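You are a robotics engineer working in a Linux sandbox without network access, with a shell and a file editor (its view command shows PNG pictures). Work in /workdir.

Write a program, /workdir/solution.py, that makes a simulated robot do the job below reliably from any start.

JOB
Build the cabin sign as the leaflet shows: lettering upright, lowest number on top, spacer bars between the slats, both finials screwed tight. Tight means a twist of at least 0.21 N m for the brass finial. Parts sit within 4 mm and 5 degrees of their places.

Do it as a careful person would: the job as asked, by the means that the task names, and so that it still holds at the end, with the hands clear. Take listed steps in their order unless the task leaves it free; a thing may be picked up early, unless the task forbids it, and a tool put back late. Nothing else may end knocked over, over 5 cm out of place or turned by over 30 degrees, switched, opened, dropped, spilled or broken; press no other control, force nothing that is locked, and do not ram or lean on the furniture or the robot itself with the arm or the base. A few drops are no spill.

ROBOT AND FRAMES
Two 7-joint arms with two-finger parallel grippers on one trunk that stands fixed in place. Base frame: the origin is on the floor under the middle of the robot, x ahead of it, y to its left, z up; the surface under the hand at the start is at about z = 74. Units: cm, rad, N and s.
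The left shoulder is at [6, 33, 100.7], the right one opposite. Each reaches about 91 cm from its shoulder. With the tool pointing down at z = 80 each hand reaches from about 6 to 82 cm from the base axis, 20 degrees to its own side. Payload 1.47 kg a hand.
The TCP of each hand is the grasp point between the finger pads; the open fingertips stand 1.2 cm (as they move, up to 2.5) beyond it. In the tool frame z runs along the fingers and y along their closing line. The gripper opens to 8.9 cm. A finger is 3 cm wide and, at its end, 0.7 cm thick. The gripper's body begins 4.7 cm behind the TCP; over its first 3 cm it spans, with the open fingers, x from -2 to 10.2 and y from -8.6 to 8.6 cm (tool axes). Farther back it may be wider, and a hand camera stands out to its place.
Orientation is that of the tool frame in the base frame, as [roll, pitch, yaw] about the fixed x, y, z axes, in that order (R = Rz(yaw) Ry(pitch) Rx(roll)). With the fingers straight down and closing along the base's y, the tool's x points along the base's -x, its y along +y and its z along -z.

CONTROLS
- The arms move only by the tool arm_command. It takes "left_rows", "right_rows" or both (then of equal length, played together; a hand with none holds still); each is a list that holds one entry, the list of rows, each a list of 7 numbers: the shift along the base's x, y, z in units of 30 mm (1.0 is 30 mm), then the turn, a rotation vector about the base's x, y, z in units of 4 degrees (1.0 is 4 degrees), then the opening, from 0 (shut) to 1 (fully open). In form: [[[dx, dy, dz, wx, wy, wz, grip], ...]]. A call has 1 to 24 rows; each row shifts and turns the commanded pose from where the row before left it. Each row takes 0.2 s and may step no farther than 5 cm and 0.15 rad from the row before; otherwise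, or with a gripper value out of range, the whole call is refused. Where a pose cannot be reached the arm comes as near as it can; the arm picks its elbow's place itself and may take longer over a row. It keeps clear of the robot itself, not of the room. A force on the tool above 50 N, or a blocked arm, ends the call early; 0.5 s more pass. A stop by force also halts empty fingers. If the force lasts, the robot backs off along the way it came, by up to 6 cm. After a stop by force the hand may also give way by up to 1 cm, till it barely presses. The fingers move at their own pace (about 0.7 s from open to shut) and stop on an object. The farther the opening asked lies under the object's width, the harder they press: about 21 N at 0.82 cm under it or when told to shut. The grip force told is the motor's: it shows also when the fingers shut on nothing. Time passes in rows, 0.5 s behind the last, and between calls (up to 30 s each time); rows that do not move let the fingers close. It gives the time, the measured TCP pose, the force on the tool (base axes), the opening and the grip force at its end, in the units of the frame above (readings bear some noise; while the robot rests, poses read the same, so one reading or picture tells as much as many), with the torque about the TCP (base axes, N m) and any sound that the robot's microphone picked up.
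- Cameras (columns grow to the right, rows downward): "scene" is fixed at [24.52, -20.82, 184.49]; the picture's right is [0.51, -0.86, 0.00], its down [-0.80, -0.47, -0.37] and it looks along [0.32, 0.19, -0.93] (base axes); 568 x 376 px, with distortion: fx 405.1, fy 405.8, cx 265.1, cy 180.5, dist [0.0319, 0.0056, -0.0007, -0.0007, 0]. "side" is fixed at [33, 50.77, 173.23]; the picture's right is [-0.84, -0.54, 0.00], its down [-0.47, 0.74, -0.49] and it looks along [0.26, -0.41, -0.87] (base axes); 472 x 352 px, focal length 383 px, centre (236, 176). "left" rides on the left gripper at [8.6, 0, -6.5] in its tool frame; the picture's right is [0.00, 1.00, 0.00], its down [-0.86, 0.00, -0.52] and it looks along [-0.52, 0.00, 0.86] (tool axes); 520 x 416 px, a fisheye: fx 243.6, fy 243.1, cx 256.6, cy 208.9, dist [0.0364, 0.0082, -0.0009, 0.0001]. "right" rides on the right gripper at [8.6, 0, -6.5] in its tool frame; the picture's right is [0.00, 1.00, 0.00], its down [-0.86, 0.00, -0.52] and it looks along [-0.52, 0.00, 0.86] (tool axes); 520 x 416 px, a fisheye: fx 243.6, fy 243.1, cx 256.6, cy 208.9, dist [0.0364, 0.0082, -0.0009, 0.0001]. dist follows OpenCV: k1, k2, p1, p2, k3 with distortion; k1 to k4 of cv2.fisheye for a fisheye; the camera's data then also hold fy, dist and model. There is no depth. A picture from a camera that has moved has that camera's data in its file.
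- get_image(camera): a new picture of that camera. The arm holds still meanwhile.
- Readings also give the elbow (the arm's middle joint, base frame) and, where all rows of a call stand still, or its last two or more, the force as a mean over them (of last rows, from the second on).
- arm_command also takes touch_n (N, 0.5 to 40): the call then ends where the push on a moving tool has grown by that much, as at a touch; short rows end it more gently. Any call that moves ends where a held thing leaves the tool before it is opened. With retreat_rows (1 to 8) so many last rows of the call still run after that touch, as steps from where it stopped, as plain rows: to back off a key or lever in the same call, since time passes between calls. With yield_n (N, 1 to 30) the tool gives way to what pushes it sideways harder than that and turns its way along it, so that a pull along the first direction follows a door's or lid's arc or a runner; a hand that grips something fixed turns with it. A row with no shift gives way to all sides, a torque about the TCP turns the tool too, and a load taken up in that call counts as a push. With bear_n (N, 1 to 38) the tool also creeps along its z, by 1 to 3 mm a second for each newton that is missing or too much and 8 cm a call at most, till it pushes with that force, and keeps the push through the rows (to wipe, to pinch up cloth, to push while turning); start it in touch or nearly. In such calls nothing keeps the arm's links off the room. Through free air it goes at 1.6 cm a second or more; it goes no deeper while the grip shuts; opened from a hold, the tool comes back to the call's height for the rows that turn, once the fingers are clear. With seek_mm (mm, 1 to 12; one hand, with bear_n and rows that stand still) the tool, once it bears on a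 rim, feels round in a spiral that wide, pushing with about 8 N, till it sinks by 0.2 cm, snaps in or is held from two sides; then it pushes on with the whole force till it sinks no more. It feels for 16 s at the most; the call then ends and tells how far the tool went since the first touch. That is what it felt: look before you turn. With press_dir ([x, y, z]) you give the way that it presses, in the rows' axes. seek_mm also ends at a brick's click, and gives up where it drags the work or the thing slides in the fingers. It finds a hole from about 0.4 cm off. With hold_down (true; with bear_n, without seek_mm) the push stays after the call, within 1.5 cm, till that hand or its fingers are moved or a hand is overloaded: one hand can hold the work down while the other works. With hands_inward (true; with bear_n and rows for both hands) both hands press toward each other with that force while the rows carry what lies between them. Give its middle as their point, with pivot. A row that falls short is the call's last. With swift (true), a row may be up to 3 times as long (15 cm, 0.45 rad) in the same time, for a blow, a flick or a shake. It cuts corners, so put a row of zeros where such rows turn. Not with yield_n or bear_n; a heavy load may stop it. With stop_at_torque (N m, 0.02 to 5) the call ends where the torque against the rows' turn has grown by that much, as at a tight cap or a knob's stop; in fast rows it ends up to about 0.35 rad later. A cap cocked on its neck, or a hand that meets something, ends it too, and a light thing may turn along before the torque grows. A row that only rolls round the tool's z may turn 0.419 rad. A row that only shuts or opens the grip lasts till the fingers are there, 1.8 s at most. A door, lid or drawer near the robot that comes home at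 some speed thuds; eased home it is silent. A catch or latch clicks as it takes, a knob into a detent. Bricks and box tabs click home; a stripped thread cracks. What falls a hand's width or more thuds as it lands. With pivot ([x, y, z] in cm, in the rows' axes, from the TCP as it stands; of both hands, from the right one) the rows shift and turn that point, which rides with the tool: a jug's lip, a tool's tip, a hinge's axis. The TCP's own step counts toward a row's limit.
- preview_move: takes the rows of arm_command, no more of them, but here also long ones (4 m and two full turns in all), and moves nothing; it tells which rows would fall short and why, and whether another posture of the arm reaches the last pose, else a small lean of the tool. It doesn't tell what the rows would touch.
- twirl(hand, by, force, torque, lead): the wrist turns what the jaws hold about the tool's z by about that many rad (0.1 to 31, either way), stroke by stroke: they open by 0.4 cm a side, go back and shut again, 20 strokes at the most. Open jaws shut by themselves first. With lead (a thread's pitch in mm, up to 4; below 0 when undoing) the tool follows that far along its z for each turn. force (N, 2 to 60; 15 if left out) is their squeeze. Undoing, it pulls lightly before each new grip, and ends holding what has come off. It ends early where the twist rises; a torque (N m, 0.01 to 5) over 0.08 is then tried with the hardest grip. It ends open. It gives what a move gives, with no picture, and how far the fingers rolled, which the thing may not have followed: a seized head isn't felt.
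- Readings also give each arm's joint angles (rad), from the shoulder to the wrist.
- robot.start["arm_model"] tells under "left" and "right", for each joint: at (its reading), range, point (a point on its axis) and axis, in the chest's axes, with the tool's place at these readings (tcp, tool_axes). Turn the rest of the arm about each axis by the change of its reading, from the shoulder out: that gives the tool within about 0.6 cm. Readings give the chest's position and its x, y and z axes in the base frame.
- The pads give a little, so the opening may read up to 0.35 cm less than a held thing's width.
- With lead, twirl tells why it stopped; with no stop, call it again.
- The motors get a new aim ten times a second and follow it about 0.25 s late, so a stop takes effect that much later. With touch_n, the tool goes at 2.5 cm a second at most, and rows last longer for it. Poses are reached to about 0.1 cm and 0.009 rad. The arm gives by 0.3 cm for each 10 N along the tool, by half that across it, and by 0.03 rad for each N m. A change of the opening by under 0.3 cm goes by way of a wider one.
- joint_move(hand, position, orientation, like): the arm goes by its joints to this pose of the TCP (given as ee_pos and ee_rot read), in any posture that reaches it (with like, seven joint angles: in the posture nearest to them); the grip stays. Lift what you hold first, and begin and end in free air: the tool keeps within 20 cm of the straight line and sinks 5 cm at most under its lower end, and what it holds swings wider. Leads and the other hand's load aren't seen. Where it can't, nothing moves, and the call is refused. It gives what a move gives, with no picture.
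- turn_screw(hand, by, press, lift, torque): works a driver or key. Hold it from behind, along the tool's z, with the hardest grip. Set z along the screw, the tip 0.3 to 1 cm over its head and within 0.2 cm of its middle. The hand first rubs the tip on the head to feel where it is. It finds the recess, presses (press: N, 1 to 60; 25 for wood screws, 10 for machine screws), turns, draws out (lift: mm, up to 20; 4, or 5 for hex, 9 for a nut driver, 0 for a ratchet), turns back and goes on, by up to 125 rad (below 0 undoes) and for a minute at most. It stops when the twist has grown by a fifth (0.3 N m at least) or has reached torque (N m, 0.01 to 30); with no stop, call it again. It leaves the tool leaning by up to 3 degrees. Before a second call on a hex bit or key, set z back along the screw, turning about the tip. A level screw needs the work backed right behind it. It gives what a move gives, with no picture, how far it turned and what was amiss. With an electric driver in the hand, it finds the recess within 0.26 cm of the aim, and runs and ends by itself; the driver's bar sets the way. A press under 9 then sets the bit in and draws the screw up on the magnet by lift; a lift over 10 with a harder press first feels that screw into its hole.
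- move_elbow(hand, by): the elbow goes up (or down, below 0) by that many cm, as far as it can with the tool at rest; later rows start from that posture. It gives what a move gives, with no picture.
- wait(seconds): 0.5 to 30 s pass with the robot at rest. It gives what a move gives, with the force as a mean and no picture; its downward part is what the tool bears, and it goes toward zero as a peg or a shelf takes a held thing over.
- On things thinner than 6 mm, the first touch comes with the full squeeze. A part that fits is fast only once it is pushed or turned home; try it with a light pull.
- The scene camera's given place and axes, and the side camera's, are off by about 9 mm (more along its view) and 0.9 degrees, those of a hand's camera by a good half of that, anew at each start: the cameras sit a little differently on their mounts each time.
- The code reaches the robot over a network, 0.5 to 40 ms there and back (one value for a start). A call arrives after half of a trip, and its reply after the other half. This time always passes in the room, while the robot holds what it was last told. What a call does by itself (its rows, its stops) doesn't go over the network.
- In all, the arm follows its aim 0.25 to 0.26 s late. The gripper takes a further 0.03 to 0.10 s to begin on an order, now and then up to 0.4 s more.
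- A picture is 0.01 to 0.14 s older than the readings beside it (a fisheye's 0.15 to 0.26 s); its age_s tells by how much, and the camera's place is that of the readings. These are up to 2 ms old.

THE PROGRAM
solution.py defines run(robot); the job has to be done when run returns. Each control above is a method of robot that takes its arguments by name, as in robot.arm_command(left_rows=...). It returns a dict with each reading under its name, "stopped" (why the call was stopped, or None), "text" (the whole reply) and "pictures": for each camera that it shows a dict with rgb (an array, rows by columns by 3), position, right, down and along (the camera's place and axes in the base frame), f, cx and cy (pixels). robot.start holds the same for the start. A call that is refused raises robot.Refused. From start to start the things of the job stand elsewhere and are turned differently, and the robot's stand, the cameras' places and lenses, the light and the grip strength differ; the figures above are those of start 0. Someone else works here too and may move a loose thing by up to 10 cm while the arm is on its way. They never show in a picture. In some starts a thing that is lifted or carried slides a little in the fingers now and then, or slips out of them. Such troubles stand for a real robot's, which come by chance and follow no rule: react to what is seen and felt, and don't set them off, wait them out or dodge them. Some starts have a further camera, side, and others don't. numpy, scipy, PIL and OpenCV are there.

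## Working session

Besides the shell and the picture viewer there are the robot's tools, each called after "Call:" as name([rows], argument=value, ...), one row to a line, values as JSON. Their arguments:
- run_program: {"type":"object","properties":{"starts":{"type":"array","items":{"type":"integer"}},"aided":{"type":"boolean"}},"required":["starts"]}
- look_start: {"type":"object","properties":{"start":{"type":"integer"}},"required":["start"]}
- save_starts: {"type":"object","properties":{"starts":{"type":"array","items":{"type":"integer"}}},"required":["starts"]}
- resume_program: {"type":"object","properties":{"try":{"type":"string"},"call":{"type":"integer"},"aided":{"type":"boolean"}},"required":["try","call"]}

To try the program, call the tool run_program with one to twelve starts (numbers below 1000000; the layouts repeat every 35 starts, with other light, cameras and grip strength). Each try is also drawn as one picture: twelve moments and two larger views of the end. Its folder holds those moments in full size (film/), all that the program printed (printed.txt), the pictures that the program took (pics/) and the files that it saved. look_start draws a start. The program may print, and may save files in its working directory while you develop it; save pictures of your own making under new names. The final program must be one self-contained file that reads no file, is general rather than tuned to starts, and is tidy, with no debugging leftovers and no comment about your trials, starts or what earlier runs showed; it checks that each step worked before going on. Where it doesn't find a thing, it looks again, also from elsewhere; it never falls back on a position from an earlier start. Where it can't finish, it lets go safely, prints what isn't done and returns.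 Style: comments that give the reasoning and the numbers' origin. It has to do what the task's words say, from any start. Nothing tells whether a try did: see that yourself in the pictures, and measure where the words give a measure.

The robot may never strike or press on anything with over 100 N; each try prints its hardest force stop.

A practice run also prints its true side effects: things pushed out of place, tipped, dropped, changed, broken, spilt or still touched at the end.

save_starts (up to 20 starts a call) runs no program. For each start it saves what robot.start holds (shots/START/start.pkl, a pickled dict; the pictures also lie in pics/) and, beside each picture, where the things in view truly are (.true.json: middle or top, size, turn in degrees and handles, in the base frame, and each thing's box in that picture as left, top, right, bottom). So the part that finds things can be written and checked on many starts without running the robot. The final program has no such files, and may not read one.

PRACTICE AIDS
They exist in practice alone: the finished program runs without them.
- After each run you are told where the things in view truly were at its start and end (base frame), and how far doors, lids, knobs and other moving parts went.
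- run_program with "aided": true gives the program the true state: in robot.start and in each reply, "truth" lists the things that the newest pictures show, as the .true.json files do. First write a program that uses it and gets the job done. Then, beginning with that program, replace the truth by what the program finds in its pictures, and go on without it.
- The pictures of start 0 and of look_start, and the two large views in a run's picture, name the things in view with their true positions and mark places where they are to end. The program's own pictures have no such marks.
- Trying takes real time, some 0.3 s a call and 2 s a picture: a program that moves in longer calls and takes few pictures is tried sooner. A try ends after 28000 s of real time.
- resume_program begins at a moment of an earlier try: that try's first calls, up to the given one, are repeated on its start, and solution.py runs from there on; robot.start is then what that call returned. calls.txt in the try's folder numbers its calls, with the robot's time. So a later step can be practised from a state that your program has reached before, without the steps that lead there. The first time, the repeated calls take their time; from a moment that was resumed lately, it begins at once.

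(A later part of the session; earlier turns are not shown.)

```bash
cd /workdir && wc -l src/*.py && cat src/m_sign.py
```

```text
    93 src/a_geom.py
    68 src/b_kin.py
   243 src/c_shapes.py
   218 src/d_arm.py
   167 src/e_cell.py
   155 src/f_view.py
   148 src/g_fit.py
   292 src/h_find.py
   188 src/i_look.py
   140 src/j_grasp.py
   274 src/k_hands.py
   137 src/l_site.py
   324 src/m_sign.py
  2447 total


# --------------------------------------------------------------------------------------
# Building the sign.
# --------------------------------------------------------------------------------------
# The leaflet's order. The highest number goes in first, so that the lowest ends on top.
BOTTOM_UP = sorted(SLATS, key=SLATS.get, reverse=True)
ORDER = ["post", "post", BOTTOM_UP[0], *(kind for slat in BOTTOM_UP[1:] for kind in ("spacer", slat)),
         "rail", "finial", "finial"]
# The joints have about 0.1 cm of play a side, which is also what the pictures may be off by.
# So after two misses the aim is varied by that much, along and across the pads.
DITHERS = 0.1 * np.array([(0, 0), (0, 0), (1, 0), (-1, 0), (0, 1), (0, -1),
                          (2, 0), (-2, 0), (1, 1.5), (-1, -1.5), (-1, 1.5), (1, -1.5)])
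PITCH = 1.0  # mm: the studs are M6
TIGHT = 0.25  # N m: the 0.21 asked for, and twice the noise of the reading
TWIST = 0.3  # N m: what the finials are tightened to


def plumb_tip(post):
    """Where the tip of a post's stud is when the post stands straight in its mortise."""
    foot = carry(post.T, -POST_HEIGHT / 2 * Z)
    return np.r_[foot[:2], TABLE_Z + PLINTH[2] + POST_HEIGHT + STUD_LENGTH]


class Builder(Site):
    def joints(self, kind):
        """The places in the sign that the next part of this kind may take."""
        posts, top = self.named("post", built=True), POST_HEIGHT / 2
        if kind == "post":
            joints = [Joint([self.plinth], (end * SPAN, 0, PLINTH[2] / 2),
                            pose(top * Z, axes(Z, -end * X)), TENON_LENGTH) for end in (-1, 1)]
        elif kind == "finial":
            sunk = STUD_LENGTH - RAIL[2]
            seats = [pose((BALL_HEIGHT - sunk) * Z, rot(k * 30 * DEG * Z)) for k in range(12)]
            joints = [Joint([Thing("stud", pose(plumb_tip(post)), level=True)], np.zeros(3), seat,
                            sunk, screwed=True) for post in posts for seat in seats]
        else:
            half = SHAPES[kind].half[2]
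            if kind == "rail":
                mouth, entry = (top + STUD_LENGTH) * Z, STUD_LENGTH
            else:
                stack = sum(2 * part.shape.half[2] for part in self.things
                            if part.built and part.kind in (*SLATS, "spacer"))
                mouth, entry = ((POST_WIDTH - GROOVE_DEPTH) / 2, 0, top), POST_HEIGHT - stack
            # Slats are lettered on both faces, and the other bars have no right way up.
            rolls = {"spacer": (0, 90, 180, 270), "rail": (0, 180)}.get(kind, [0])
            seats = [pose((half - entry) * Z, rot(yaw * Z) @ rot(roll * DEG * X))
                     for yaw in (0, np.pi) for roll in rolls]
            joints = [Joint(posts, mouth, seat, entry) for seat in seats]
        return [joint for joint in joints
                if all(apart(joint.T, part.T)[0] > 1 for part in self.named(kind, built=True))]

    def watch(self, thing, joint, postures):
        """Gives the other hand's camera a view of the joint, out of the working arm's way. It
        looks along the closing line: a part can only slide across that, and the working
        hand's own camera is poor at telling that direction."""
        arm, bar = thing.holder, len(joint.mates) > 1
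        postures = list(np.linspace(*postures, 4))
        if joint.screwed:
            postures += [np.r_[postures[0][:6], roll] for roll in np.arange(-3, 3, 0.4)]

        def wish(out):
            return (5 * np.abs(out[:, 2] - (0.7 if bar else 0.5))
                    - (5 if joint.screwed else 2.5) * np.minimum(np.abs(out @ arm.tool[:3, 1]), 0.8))

        spots = np.vstack([joint.mouths + rise * Z for rise in (-1, 0.5, 2)])
        try:
            self.aim_camera(arm.other, spots, 26 if bar else 21, wish,
                            [box for q in postures for box in arm.boxes(q)])
        except NoWay:
            self.park(arm.other)

    def see_mates(self, joint, views):
        for mate in joint.mates:
            if mate.kind == "stud":
                spot_stud(mate, views)
            elif mate.kind == "post":  # start from square, so that errors don't add up
                mate.local = pose(mate.T[:3, 3], axes(Z, self.plinth.T[:3, 3] - mate.T[:3, 3]))
            if not track(mate, views, self.things):
                raise Trouble(f"the {mate} is not where it was")

    def measure(self, thing, joint):
        """Measures a part in the hand and its mates in the same pictures."""
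        views, depth = [self.look(arm) for arm in self.arms], foot_depth(thing)
        self.check_hold(thing, views)
        self.see_mates(joint, views)
        fit([thing, *joint.mates], views, self.things, (3, 2, 1.5), nudge=True)
        if joint.screwed:
            straighten(thing, depth)
        print("   off", *joint.misses(thing), "turn", rotvec((inv(joint.T) @ thing.T)[:3, :3]) / DEG, "hold", thing.local[:3, 3], "mouths", *joint.mouths[:, :2])

    def fit_in(self, thing, joint, postures):
        """Takes a part in the hand to its joint, feels it in, and leaves it seated."""
        arm, planned = thing.holder, joint.tool(thing, 0)

        def line_up(height, aside=0):
            if strayed(planned, joint.tool(thing, 0)):
                raise Trouble(f"the {thing} has shifted in the fingers")
            arm.correct(shifted(joint.tool(thing, height), aside))

        self.travel(arm, joint.tool(thing, joint.hover), postures[1], postures)
        self.watch(thing, joint, postures)
        self.measure(thing, joint)
        if strayed(planned, joint.tool(thing, 0)):
            return
        planned = joint.tool(thing, 0)
        line_up(joint.hover)
        for along, across in DITHERS:
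            line_up(joint.entry + (2.4 if joint.screwed else 0.6))  # lower, a foot hides the stud
            self.measure(thing, joint)
            aside = along * np.cross(Z, arm.aim[:3, 1]) + across * arm.aim[:3, 1]
            line_up(joint.entry + 0.3, aside)
            print("   at 0.3", *joint.misses(thing))
            weight = arm.weigh() if joint.screwed else None
            arm.line(shifted(arm.aim, -1.0 * Z), pace=0.1, touch_n=TOUCH)
            print("   entered", *joint.misses(thing), arm.force, arm.moment)
            if joint.screwed:
                height = joint.misses(thing)[0, 2]
                if height > -0.22:  # it sinks by 0.45 cm where it meets the stud's middle
                    straighten(thing, foot_depth(thing) + height)
                elif self.start_thread(thing, weight):
                    return self.tighten(arm, thing, joint)
            else:
                self.measure(thing, joint)  # a bar that is caught by one end tips in the fingers
                if joint.misses(thing)[:, 2].max() < -0.35:
                    return self.seat(thing, joint)
            print(f"the {thing} did not go in; trying again")
            self.ease_out(thing, joint)
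        raise Trouble(f"the {thing} does not go into its place")

    @staticmethod
    def ease_out(thing, joint):
        arm, rise = thing.holder, 0.5 - joint.misses(thing)[:, 2].min()
        arm.line(shifted(arm.aim, max(rise, 0.3) * Z), pace=0.3, touch_n=SNAG)

    def seat(self, thing, joint):
        """Lowers a part that has entered until it is borne, lets go, and sees how it sits."""
        arm = thing.holder
        for _ in range(5):
            if thing.T[2, 3] < joint.T[2, 3] + 0.8 or not arm.line(joint.tool(thing, 0.4), pace=0.5, touch_n=TOUCH):
                arm.line(joint.tool(thing, -0.25), pace=0.15, touch_n=TOUCH)
            arm.feel_hold()
            print("   seat", arm.force, arm.moment, thing.T[:3, 3] - joint.T[:3, 3])
            if thing.T[2, 3] < joint.T[2, 3] + 0.3:
                break
            self.measure(thing, joint)  # it rubs on the way, or has slid in the fingers
            goal = joint.tool(thing, thing.T[2, 3] - joint.T[2, 3] + 0.2)
            if not strayed(arm.tool, goal):
                arm.correct(goal)
        else:
            raise Trouble(f"the {thing} sticks on its way down")
        self.let_go(thing, joint.hover)
        self.confirm(thing, joint)

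    def confirm(self, thing, joint):
        """Looks whether a part that has been let go sits in its place."""
        thing.local, thing.level, thing.built = joint.T, joint.screwed, True
        views = [self.look(arm) for arm in self.arms]
        if not joint.screwed:
            self.see_mates(joint, views)
        thing.built = track(thing, views, self.things) and joint.seats(thing)
        print("   built", thing.built, thing.T[:3, 3] - joint.T[:3, 3], rotvec((inv(joint.T) @ thing.T)[:3, :3]) / DEG)
        if not thing.built:
            raise Trouble(f"the {thing} is not seen to sit in its place")
        thing.local, thing.level = joint.T, True
        track(thing, views, self.things)

    @staticmethod
    def start_thread(finial, weight):
        """Turns a finial that sits on its stud as far as the wrist goes, with a light push.
        The thread has taken if a short lift then raises the post too, which weighs over 1 N.
        Until then the fingers must not open."""
        arm, start = finial.holder, finial.holder.q[6]
        foot = (carry(finial.T, -BALL_HEIGHT * Z) - arm.tool[:3, 3]).tolist()
        arm.line(arm.aim, rest=2, bear_n=4)
        cocked = arm.roll(start - arm.chain.low[6] - 0.3, 0.3, bear_n=4, stop_at_torque=0.15, pivot=foot)
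        if not cocked:
            arm.line(shifted(arm.aim, 0.4 * Z), pace=0.1)
            taken = arm.weigh() > weight + 0.8
            print("   pull", weight, arm.force)
            arm.line(shifted(arm.aim, -0.3 * Z), pace=0.1)
            if taken:
                return True
        print("   no thread", cocked)
        foot = (carry(finial.T, -BALL_HEIGHT * Z) - arm.tool[:3, 3]).tolist()
        arm.roll(arm.q[6] - start - 0.01, 0.3, bear_n=1.5, pivot=foot)
        return False

    def tighten(self, arm, finial, joint):
        """Runs a started finial down, and then feels with the wrist that it holds the twist."""
        # The finial is taken anew by its middle, so that the wrist turns about the stud, and
        # plumb above the post's foot, so that the post is not clamped leaning.
        tips = [plumb_tip(post) for post in self.named("post")]
        joint.mates[0].local = pose(min(tips, key=lambda tip: norm(tip - finial.T[:3, 3])))
        plumb = joint.T[:3, 3]
        if finial.holder:
            arm.correct(shifted(arm.tool, (plumb - finial.T[:3, 3]) * [1, 1, 0]))
        finial.pass_to(None)
        arm.fingers(2 * BALL_RADIUS + 1.6)
        arm.correct(pose(plumb + 1.0 * Z, axes(-Z, arm.tool[:3, 0])))
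        for _ in range(6):  # a call gives two and a half turns, and the thread takes about six
            reply = arm.call("twirl", hand=arm.side, by=31, torque=TIGHT, lead=PITCH)
            print("   twirl", reply["stopped"], reply.get("fingers rolled"), reply.get("heard"), arm.tool[:3, 3] - joint.T[:3, 3])
            if reply["stopped"]:
                break
        arm.aim, arm.grip = arm.tool.copy(), arm.gap / FULL_GAP
        arm.fingers(0)
        twist = 0.0
        for _ in range(16):  # the wrist gives only 0.03 rad for each N m, so the steps are short
            arm.roll(0.01, 0.01)
            twist = max(twist, arm.moment[2])
            print("   twist", arm.moment, arm.force, arm.q[6])
            if twist > TWIST:
                break
        arm.fingers(2 * BALL_RADIUS + 1.6)
        self.draw_off(arm, 4.0)
        if twist < TIGHT:
            raise Trouble(f"the finial holds a twist of only {twist:.2f} N m")
        print(f"the finial holds a twist of {twist:.2f} N m")
        self.confirm(finial, joint)

    def retighten(self, finial, joint):
        """Goes back to a finial that was left on its stud without being tight."""
        holds = holds_of("finial")
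        for arm in self.arms:
            for _, k, _, postures in self.endings(arm, finial, holds.T, holds.width, [joint]):
                self.travel(arm, shifted(joint.T @ holds.T[k], joint.hover * Z), postures[1], postures)
                return self.tighten(arm, finial, joint)
        raise Trouble("no hand can get at the finial on its stud")

    def lying_on(self, thing):
        """The loose parts that would be lifted along with a thing."""
        above = np.vstack([thing.skin(step=0.6) + rise * Z for rise in (1, 2.5, 4, 6)])
        return [part for part in self.loose if part is not thing
                and part.T[2, 3] > thing.T[2, 3] and Boxes(part.boxes()).distance(above).min() < -0.4]

    def mount(self, kind):
        """Fits one part of this kind, or else makes room for that."""
        parts = sorted(self.named(kind, built=False), key=lambda part:
                       (not part.holder, len(self.lying_on(part)), norm(part.T[:2, 3])))
        for part, joint in itertools.product(parts, self.joints(kind)):
            if joint.screwed and not part.holder and apart(part.T, joint.T)[0] < 1:
                return self.retighten(part, joint)
        site = Boxes([self.sign_box(POST_WIDTH)])
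        in_way = [arm.held for arm in self.arms if arm.held] or self.lying_on(parts[0]) or [
            part for part in self.loose if site.distance(part.skin()).min() < 0]
        if in_way and in_way[0].kind != kind:
            return self.put_aside(in_way[0])
        if not in_way and not self.named("post", built=True):
            self.prepare_site()
        for part in in_way[:1] or parts:
            try:
                return self.bring(part, self.joints(kind), self.fit_in)
            except NoWay as reason:
                print(reason)
                if part.holder:
                    return self.put_aside(part)
        # It lies too awkwardly or is hemmed in: move it, or failing that a neighbour.
        reach = Boxes(parts[0].boxes())
        near = [part for part in self.loose if reach.distance(part.skin()).min() < 5]
        for part in sorted(near, key=lambda part: reach.distance(part.skin()).mean()):
            with contextlib.suppress(NoWay):
                return self.put_aside(part)
            if part.holder:
                break
        parts[0].sure = False
        raise Trouble(f"no hand can get at the {parts[0]}")

    def recover(self, kind):
        """Gets both hands clear and finds out anew where the thing last handled is."""
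        for arm in self.arms:
            arm.call("wait", seconds=1.0)  # what has fallen comes to rest
            arm.aim = arm.tool.copy()
            if arm.held and arm.gap < 0.5:
                arm.held.sure = False
                arm.held.pass_to(None)
            if arm.held:
                self.lift(arm, 0.5)
            elif arm.clearance(arm.q, self.obstacles(), arm.gap)[0] < 1.5:
                self.draw_off(arm, STAND_OFF)
        thing = self.handled or self.plinth
        self.seek(self.plinth if thing.holder else thing)
        for joint in self.joints(kind):
            if thing in self.loose and thing.kind == kind != "finial" and joint.seats(thing):
                thing.local, thing.level, thing.built = joint.T, True, True

    def done(self):
        return sum(thing.built for thing in self.things)

    def build(self):
        for count, kind in enumerate(ORDER):
            upset = False
            for _ in range(10):
                try:
                    if upset:
                        self.recover(kind)
                        upset = False
                    if self.done() <= count:
                        CHECKPOINT(self, kind)
                        self.mount(kind)
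                except Trouble as trouble:
                    print(f"{trouble}")
                    upset = True
                if self.done() > count:
                    break
            else:
                raise Trouble("it has been tried ten times")


def run(robot):
    builder = Builder(robot)
    RESTORE(builder)
    try:
        if not builder.things:
            builder.survey()
        builder.build()
        print("the sign is built")
    except Trouble as trouble:
        print(f"giving up: {trouble}")
    for arm in builder.arms:
        with contextlib.suppress(Trouble):
            if arm.held:
                builder.put_aside(arm.held)
            builder.park(arm)
```

```bash
cd /workdir && cat src/i_look.py src/l_site.py
```

```text
# --------------------------------------------------------------------------------------
# Taking the cameras to where they can see.
# --------------------------------------------------------------------------------------
KIT = ["slat board", "spacer board", "plinth", "red", "green", "blue", "finial", "finial",
       "spacer", "spacer", "spacer", "rail", "post", "post", "black"]  # the easiest to tell first
# Views of the bench from 40 cm above it: the camera's x and y, its lean, and the picture's up.
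# A camera sees 46 cm ahead and 60 cm to either side from there; three headings for each camera
# tell its mount's error from the things' places. The first views are placed from the robot's
# base, the others from the point between the boards.
FIRST_VIEWS = {"left": [((52, 22), (0, 0), 0), ((44, 30), (0, 0), -25)],
               "right": [((52, -20), (0, 0), 0), ((44, -30), (0, 0), 25)]}
BENCH_VIEWS = {"left": [((4, 2), (0.1, 0), -15), ((-4, 12), (0, 0.15), -75),
                        ((-2, 22), (0, 0), 80), ((-4, 42), (0, -0.1), -10)],
               "right": [((10, -16), (0.1, 0.1), 15), ((-4, -28), (0, 0), -80),
                         ((-4, -48), (0, 0.1), 80), ((-2, -50), (0.1, 0), 0)]}


class Lookout(Cell):
    def look(self, arm):
        arm.settle()
        return View(arm, self.robot.get_image(camera=arm.side)["pictures"][arm.side])

    def tour(self, stations, origin):
        """Pictures from those of the stations that a free hand can get to."""
        views = []
        for arm in self.arms:
            for place, lean, up in stations[arm.side] * (not arm.held):
                along = np.r_[lean, -1]
                camera = pose(origin + (*place, TABLE_Z + 40), axes(along, np.cross(along, heading(up * DEG))))
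                goal = camera @ inv(MOUNT)
                q, good = arm.chain.solve(goal)
                if good[0] and arm.chain.room(q)[0] > 0.05 and arm.clearance(q, self.obstacles(), FULL_GAP)[0] > 1:
                    with contextlib.suppress(NoWay):
                        self.travel(arm, goal, q[0])
                        arm.fingers(FULL_GAP)
                        views.append(self.look(arm))
        return views

    def aim_camera(self, arm, spots, distance, wish, keep_off=()):
        """Takes a camera to where it sees the spots from about this distance. wish gives the
        cost of each direction from the spots to the camera."""
        middle = np.mean(spots, 0)
        bearing, rise, far, roll = np.reshape(np.meshgrid(
            np.arange(0, 360, 20) * DEG, np.array([25, 40, 55, 72]) * DEG, [1, 1.25, 1.6],
            np.arange(0, 360, 45) * DEG), (4, -1))
        out = np.c_[np.cos(bearing) * np.cos(rise), np.sin(bearing) * np.cos(rise), np.sin(rise)]
        cameras = np.tile(np.eye(4), (len(out), 1, 1))
        cameras[:, :3, 3] = middle + distance * far[:, None] * out
        # Tipped by 15 degrees, so that the spots show above the camera's own fingers.
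        cameras[:, :3, :3] = Rotation.from_euler("ZYZ", np.c_[bearing, -np.pi / 2 - rise, roll]
                                                 ).as_matrix() @ rot(-15 * DEG * X)
        rays = unit((spots - cameras[:, None, :3, 3]) @ cameras[:, :3, :3])
        framed = (rays[..., 2] > 0.6) & (rays[..., 1] > -0.68) & (rays[..., 1] < 0.16)
        goals = cameras @ inv(MOUNT)
        q, good = arm.chain.solve(goals)
        cost = wish(out) + 1.5 * far - 6 * framed.mean(1) + 0.12 * norm(q - arm.q)
        good &= arm.chain.room(q) > 0.1
        obstacles = self.obstacles(extra=[*self.bulk(arm.other), *keep_off])
        robot, choices = Boxes(arm.other.boxes()), []
        for k in sorted(np.flatnonzero(good), key=cost.item):
            if len(choices) < 25 and arm.clearance(q[k], obstacles, FULL_GAP, arm.load())[0] > 2.2:
                eye = cameras[k, :3, 3]
                choices.append((cost[k] + 6 * np.mean(robot.meet(eye, spots - eye) < 1), k))
        for _, k in sorted(choices)[:6]:
            path = self.route(arm, q[k], self.obstacles(extra=self.bulk(arm.other)))
            if path:
                self.follow(arm, path, goals[k])
                return arm.fingers(FULL_GAP)
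        raise NoWay(f"the {arm.side} camera cannot get a view")

    def circle(self, spots, distance, count, arms=(), rise=0.8):
        """Pictures of some spots from different sides, by the free hands, the nearer first."""
        middle, views = np.mean(spots, 0), []

        def wish(out):
            alike = [out @ unit(view.eye - middle) for view in views]
            return 4 * np.max([np.zeros(len(out)), *alike], 0) + 3 * np.abs(out[:, 2] - rise)

        free = sorted((arm for arm in arms or self.arms if not arm.held), key=lambda arm: norm(arm.chain.shoulder - middle))
        for arm in free:
            with contextlib.suppress(NoWay):
                if len(views) < count and not arm.other.held and norm(arm.other.tool[:3, 3] - middle) < 45:
                    self.park(arm.other)
                while len(views) < count:
                    self.aim_camera(arm, spots, distance, wish)
                    views.append(self.look(arm))
        if not views:
            raise Trouble("no camera can get a view")
        return views

    def on_bench(self, points):
        """Where things are sought: over the table and a hand's width beyond its front."""
        x, y, _ = (points - self.middle).T
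        return ((x > TABLE_FRONT - 8) & (x < TABLE_BACK - 8) & (np.abs(y) < TABLE_HALF_WIDTH + 5)
                & (Boxes(self.room).distance(points) > -0.5))

    def survey(self):
        """Finds the whole kit, and with it how the cameras sit on their mounts."""
        def ahead(points):
            return (np.abs(points[:, 0] - 52) < 34) & (np.abs(points[:, 1]) < 65)

        def heavy_things(views):
            # Until the cameras are known, edges are some pixels off, so any merit will do.
            found = []
            for kind in KIT[:3]:
                found.append(find(kind, views, found, ahead, least=-1))
                if not found[-1]:
                    raise Trouble(f"the {kind} is nowhere to be seen")
            return found

        for arm in self.arms:
            if arm.tool[2, 3] < TABLE_Z + 32:
                arm.glide(shifted(arm.tool, (TABLE_Z + 33 - arm.tool[2, 3]) * Z))
        views = self.tour(FIRST_VIEWS, RANDOM.normal(0, 1, 3))
        self.furnish(*(board.T for board in heavy_things(views)[:2]))
        views += self.tour(BENCH_VIEWS, self.middle)
        heavy = heavy_things(views)
        fit(heavy, views, heavy, (12, 9, 6, 4, 3, 2), calibrate=True)
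        self.things, missing = [], []
        for kind in KIT:
            thing = find(kind, views, self.things, self.on_bench)
            self.things += [thing] * bool(thing)
            missing += [Thing(kind, pose(self.middle))] * (not thing)
        fit(self.things, views, self.things, (3, 2), calibrate=True)
        # What was found early may have been misled by things found since.
        for thing in self.things:
            near = best_views(thing.T, views)
            if support(thing, near, self.things) < 0.6:
                merit, _ = trial(thing.kind, thing.T, near, self.besides(thing))
                self.refind(thing, views, merit)
        self.things += missing
        for thing in missing:
            self.seek(thing)
        self.furnish(self.named("slat board")[0].T, self.named("spacer board")[0].T)
        self.unseen = []
        # Slanting views tell a camera's error along its axis from its arm's error in height.
        for arm in self.arms[::-1]:
            views += self.circle(carry(self.plinth.T, CORNERS * PLINTH / 2), 27, 2, [arm], rise=0.6)
        for thing in self.things:
            thing.sure = orient(thing, views, self.things) and thing.level
        fit(self.things, views, self.things, (4, 3, 2, 1.5), calibrate=True)

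    def refind(self, thing, views, least=0.35):
        found = find(thing.kind, views, self.besides(thing), self.on_bench, least)
        if found:
            thing.local, thing.level = found.T, found.level
            thing.sure = orient(thing, views, self.things)
        return bool(found)

    def review(self, views, wanted):
        """Brings all that the pictures show up to date. Returns whether the one wanted was seen."""
        def in_view(thing):
            return sum(view.sees(thing.skin())[1].mean() > 0.85
                       and norm(view.eye - thing.T[:3, 3]) < 55 for view in views) > 1

        before = self.plinth.T
        shown = [thing for thing in self.things
                 if not thing.holder and not thing.built and (thing is wanted or in_view(thing))]
        lost = [thing for thing in shown
                if not track(thing, best_views(thing.T, views), self.things)]
        lost = [thing for thing in lost if not self.refind(thing, views)]
        for part in self.things:
            if part.built:  # it goes where the plinth goes
                part.local = self.plinth.T @ inv(before) @ part.T
                if in_view(part):
                    track(part, views, self.things)
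        print("   review", wanted, wanted.T[:3, 3], wanted.level, "lost", *lost)
        return wanted not in lost

    def seek(self, thing):
        """Looks for a thing around where it was last, then all over the bench."""
        ring = [thing.T[:3, 3] * [1, 1, 0] + TABLE_Z * Z + 15 * heading(k * np.pi / 3) for k in range(6)]
        views = self.circle(np.array(ring), 40, 3)
        if not self.review(views, thing):
            views += self.tour(FIRST_VIEWS, np.zeros(3)) + self.tour(BENCH_VIEWS, self.middle)
            if not self.review(views, thing):
                raise Trouble(f"the {thing} is nowhere to be seen")

    def study(self, thing):
        """A closer look at a thing that leans, or whose groove or lettering has not been seen."""
        views = self.circle(carry(thing.T, CORNERS * thing.shape.half), 27, 3)
        merit, _ = trial(thing.kind, thing.T, views, self.besides(thing))
        if not self.refind(thing, views, max(merit + 0.03, 0.35)) and not track(thing, views, self.things):
            return self.seek(thing)
        orient(thing, views, self.things)
        thing.sure = True


# --------------------------------------------------------------------------------------
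# Drawing the plinth within reach.
# --------------------------------------------------------------------------------------
# The plinth is wider than the fingers open, so it is towed by a corner of the shut fingers in
# one of its mortises. It follows like a trailer whose axle is this far behind the mortise.
TRAIL = 23.0
HOOK_DEPTH = 0.8  # the corner is 1.6 by 1.4 cm there, and can still turn in the mortise
TOW_LIMIT = 22.0  # N; the plinth slides at 5 to 8


class Site(Hands):
    def upright_reach(self):
        """How far from its shoulder a hand gets, pointing down, above the finished sign."""
        radii, top = np.arange(40, 90, 0.5), TABLE_Z + 28
        foot = self.left.chain.shoulder * [1, 1, 0]
        near = np.array([pointing_down(foot + (radius, 0, top)) for radius in radii])
        return radii[self.strokes(self.left, near, pose(3 * Z) @ near)[1]].max()

    def awkwardness(self, ends, margin):
        """For N pairs of mortises: about how many extra handlings a sign on them takes."""
        shares = 0.5 + np.array([-SPAN, SPAN, -8, 8, -3, 3])[:, None] / (2 * SPAN)
        points = ends[:, :1] + shares * (ends[:, 1:] - ends[:, :1])
        beyond = np.array([norm((points - arm.chain.shoulder)[..., :2]) for arm in self.arms])
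        beyond += margin - self.upright_reach
        studs, off_centre, centre = beyond[..., :2], beyond[..., 2:].min(2), beyond[..., 4:].min(2)
        # A finial needs an upright hand; it lies on the left, and else goes by way of the table.
        # A bar is held near its middle, or less well off centre, or goes from hand to hand.
        never = np.maximum(np.c_[studs.min(0), off_centre.min(0)], 0).sum(1)
        return ((studs[0] > 0).sum(1) + (centre > 0).sum(0) + 2 * (off_centre > 0).sum(0)
                + 10 * (never > 0) + never)

    def room_map(self, things):
        """Over the table in steps of 1 cm from (0, -100): the distance to the nearest thing."""
        x, y = np.meshgrid(np.arange(130.0), np.arange(-100.0, 100))
        points = np.c_[x.ravel(), y.ravel(), np.full(x.size, TABLE_Z + 0.8)]
        boxes = Boxes([self.room[-1], *(box for thing in things for box in thing.boxes())])
        return np.minimum(boxes.distance(points).reshape(x.shape), x - self.front + 1.5)

    def next_pull(self, clearing_cost):
        """The first of up to three pulls that make the work easiest (beam search): the pairs
        of mortises along it, the towed one first. None if the plinth is best left alone."""
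        def room(ends):
            along = unit(ends[:, 1] - ends[:, 0])[:, None]
            points = ends.mean(1)[:, None] + rim[:, :1] * along + rim[:, 1:2] * np.cross(Z, along)
            return sample(maps, points[..., :2] + (0, 100)).min(1)

        boards = [thing for thing in self.things if thing.kind in COVERED]
        maps = np.dstack([self.room_map(boards), self.room_map(self.loose)])
        rim = skin((np.eye(4), PLINTH / 2 * [1, 1, 0]), 3.0)
        ends = carry(self.plinth.T, [[SPAN * X, -SPAN * X]])
        needed = np.minimum(room(ends) - 0.2, 1.5)
        best, plans, spent = (self.awkwardness(ends, 1.0)[0], None), [None], np.zeros(1)
        for _ in range(3):
            origin, end, way = np.reshape(np.mgrid[:len(ends), :2, :24], (3, -1))
            steps = np.array([heading(k * 15 * DEG) for k in range(24)])[way]
            path = [np.stack([ends[origin, end], ends[origin, 1 - end]], 1)]
            blocked, costs = np.zeros((len(origin), 2), bool), []
            for length in range(1, 21):
                towed, other = path[-1].transpose(1, 0, 2)
                back = unit(TRAIL * unit(other - towed) - steps)
                path.append(np.stack([towed + steps, towed + steps + 2 * SPAN * back], 1))
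                blocked |= room(path[-1]) < needed
                costs.append(spent[origin] + 0.8 + length / 20 + blocked @ (99, clearing_cost)
                             + 99 * (length < 3))
            path, costs = np.array(path), np.array(costs)
            totals = costs.ravel() + self.awkwardness(path[1:].reshape(-1, 2, 3), 2.5)
            kept = np.argsort(totals + RANDOM.random(len(totals)) * (totals > totals.min()) * 3)[:60]
            last, which = np.unravel_index(kept, costs.shape)
            plans = [path[:n + 2, k] if plans[origin[k]] is None else plans[origin[k]]
                     for n, k in zip(last, which)]
            ends, spent = path[last + 1, which], costs[last, which]
            best = min(best, (totals.min(), plans[0]), key=operator.itemgetter(0))
            DEBUG.append(("pull", round(totals.min(), 2), round(best[0], 2), *ends[0, :, :2]))
        return best[1]

    def tow(self, start, stop):
        """Hooks the mortise above the point start, and draws it over the point stop."""
        plinth, options = self.plinth, []
        mouth = carry(inv(plinth.T), start) + PLINTH[2] / 2 * Z
        hooks = np.array([pose(mouth, axes(-Z, heading(k * 20 * DEG)) @ rot(lean * DEG * Y))
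                          @ pose((FINGER_HALF_WIDTH, 0, -TIP)) for k in range(18) for lean in (35, 45)])
        obstacles = self.obstacles([plinth])
        for arm in self.arms:
            near = plinth.T @ hooks
            down, good = self.strokes(arm, near, pose(STAND_OFF * Z) @ near)
            along, also = self.strokes(arm, near, pose(stop - start) @ near)
            for k in np.flatnonzero(good & also):
                postures = np.vstack([down[k, 1], np.linspace(*along[k], 6)])
                room = arm.clearance(postures, obstacles, 0).min()
                if room > 0.8:
                    cost = 1 / arm.chain.room(postures).min() + 3 / room + 1 / postures[:, 3].min()
                    options.append((cost, arm, hooks[k], postures))
        if not options:
            raise NoWay("no hand can tow the plinth")
        _, arm, hook, postures = min(options, key=operator.itemgetter(0))
        self.handled, before = plinth, plinth.T
        self.travel(arm, shifted(plinth.T @ hook, STAND_OFF * Z), postures[0], postures)
        if not track(plinth, [self.look(arm)], self.things) or strayed(before, plinth.T):
            raise Trouble("the plinth is not where it was")
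        arm.fingers(0)
        arm.correct(shifted(plinth.T @ hook, 1.5 * Z))
        arm.line(shifted(plinth.T @ hook, -HOOK_DEPTH * Z), pace=0.2, touch_n=TOUCH)
        print("   hooked", arm.tool[:3, 3] - (plinth.T @ hook)[:3, 3], arm.force)
        if arm.tool[2, 3] < (plinth.T @ hook)[2, 3] - HOOK_DEPTH / 2:
            arm.line(shifted(arm.aim, stop - start), pace=0.5, touch_n=TOW_LIMIT)
            print("   towed", arm.tool[:3, 3] - (plinth.T @ hook)[:3, 3], "of", stop - start, arm.force)
            arm.line(shifted(arm.aim, 0.3 * unit(start - stop)))
        arm.glide(shifted(arm.aim, STAND_OFF * Z), pace=1.5)

    def prepare_site(self):
        """Draws the plinth as near as the work needs, with loose parts taken out of its way."""
        clearing_cost = 2.0
        for _ in range(8):
            path = self.next_pull(clearing_cost)
            if path is None:
                return
            sense = np.sign((path[0, 0] - path[0, 1]) @ self.plinth.T[:3, 0])
            poses = [pose(ends.mean(0), axes(Z, sense * (ends[0] - ends[1]))) for ends in path]
            swept = [(T, PLINTH / 2) for T in poses]
            in_way = [part for part in self.loose if Boxes(swept[1:]).distance(part.skin()).min()
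                      < min(Boxes(swept[:1]).distance(part.skin()).min() - 0.3, 0.5)]
            if in_way:
                try:
                    self.put_aside(in_way[0], [(T, half + 2) for T, half in swept])
                except NoWay:
                    if in_way[0].holder or clearing_cost > 2:
                        raise
                    clearing_cost = 99
                continue
            print(f"drawing the plinth {norm(path[-1, 0] - path[0, 0]):.0f} cm nearer")
            self.tow(path[0, 0], path[-1, 0])
            self.plinth.local = poses[-1]
            self.seek(self.plinth)
            print("   towed from", *path[0, :, :2], "aim", *path[-1, :, :2], "got", *carry(self.plinth.T, [sense * SPAN * X, -sense * SPAN * X])[:, :2])
```

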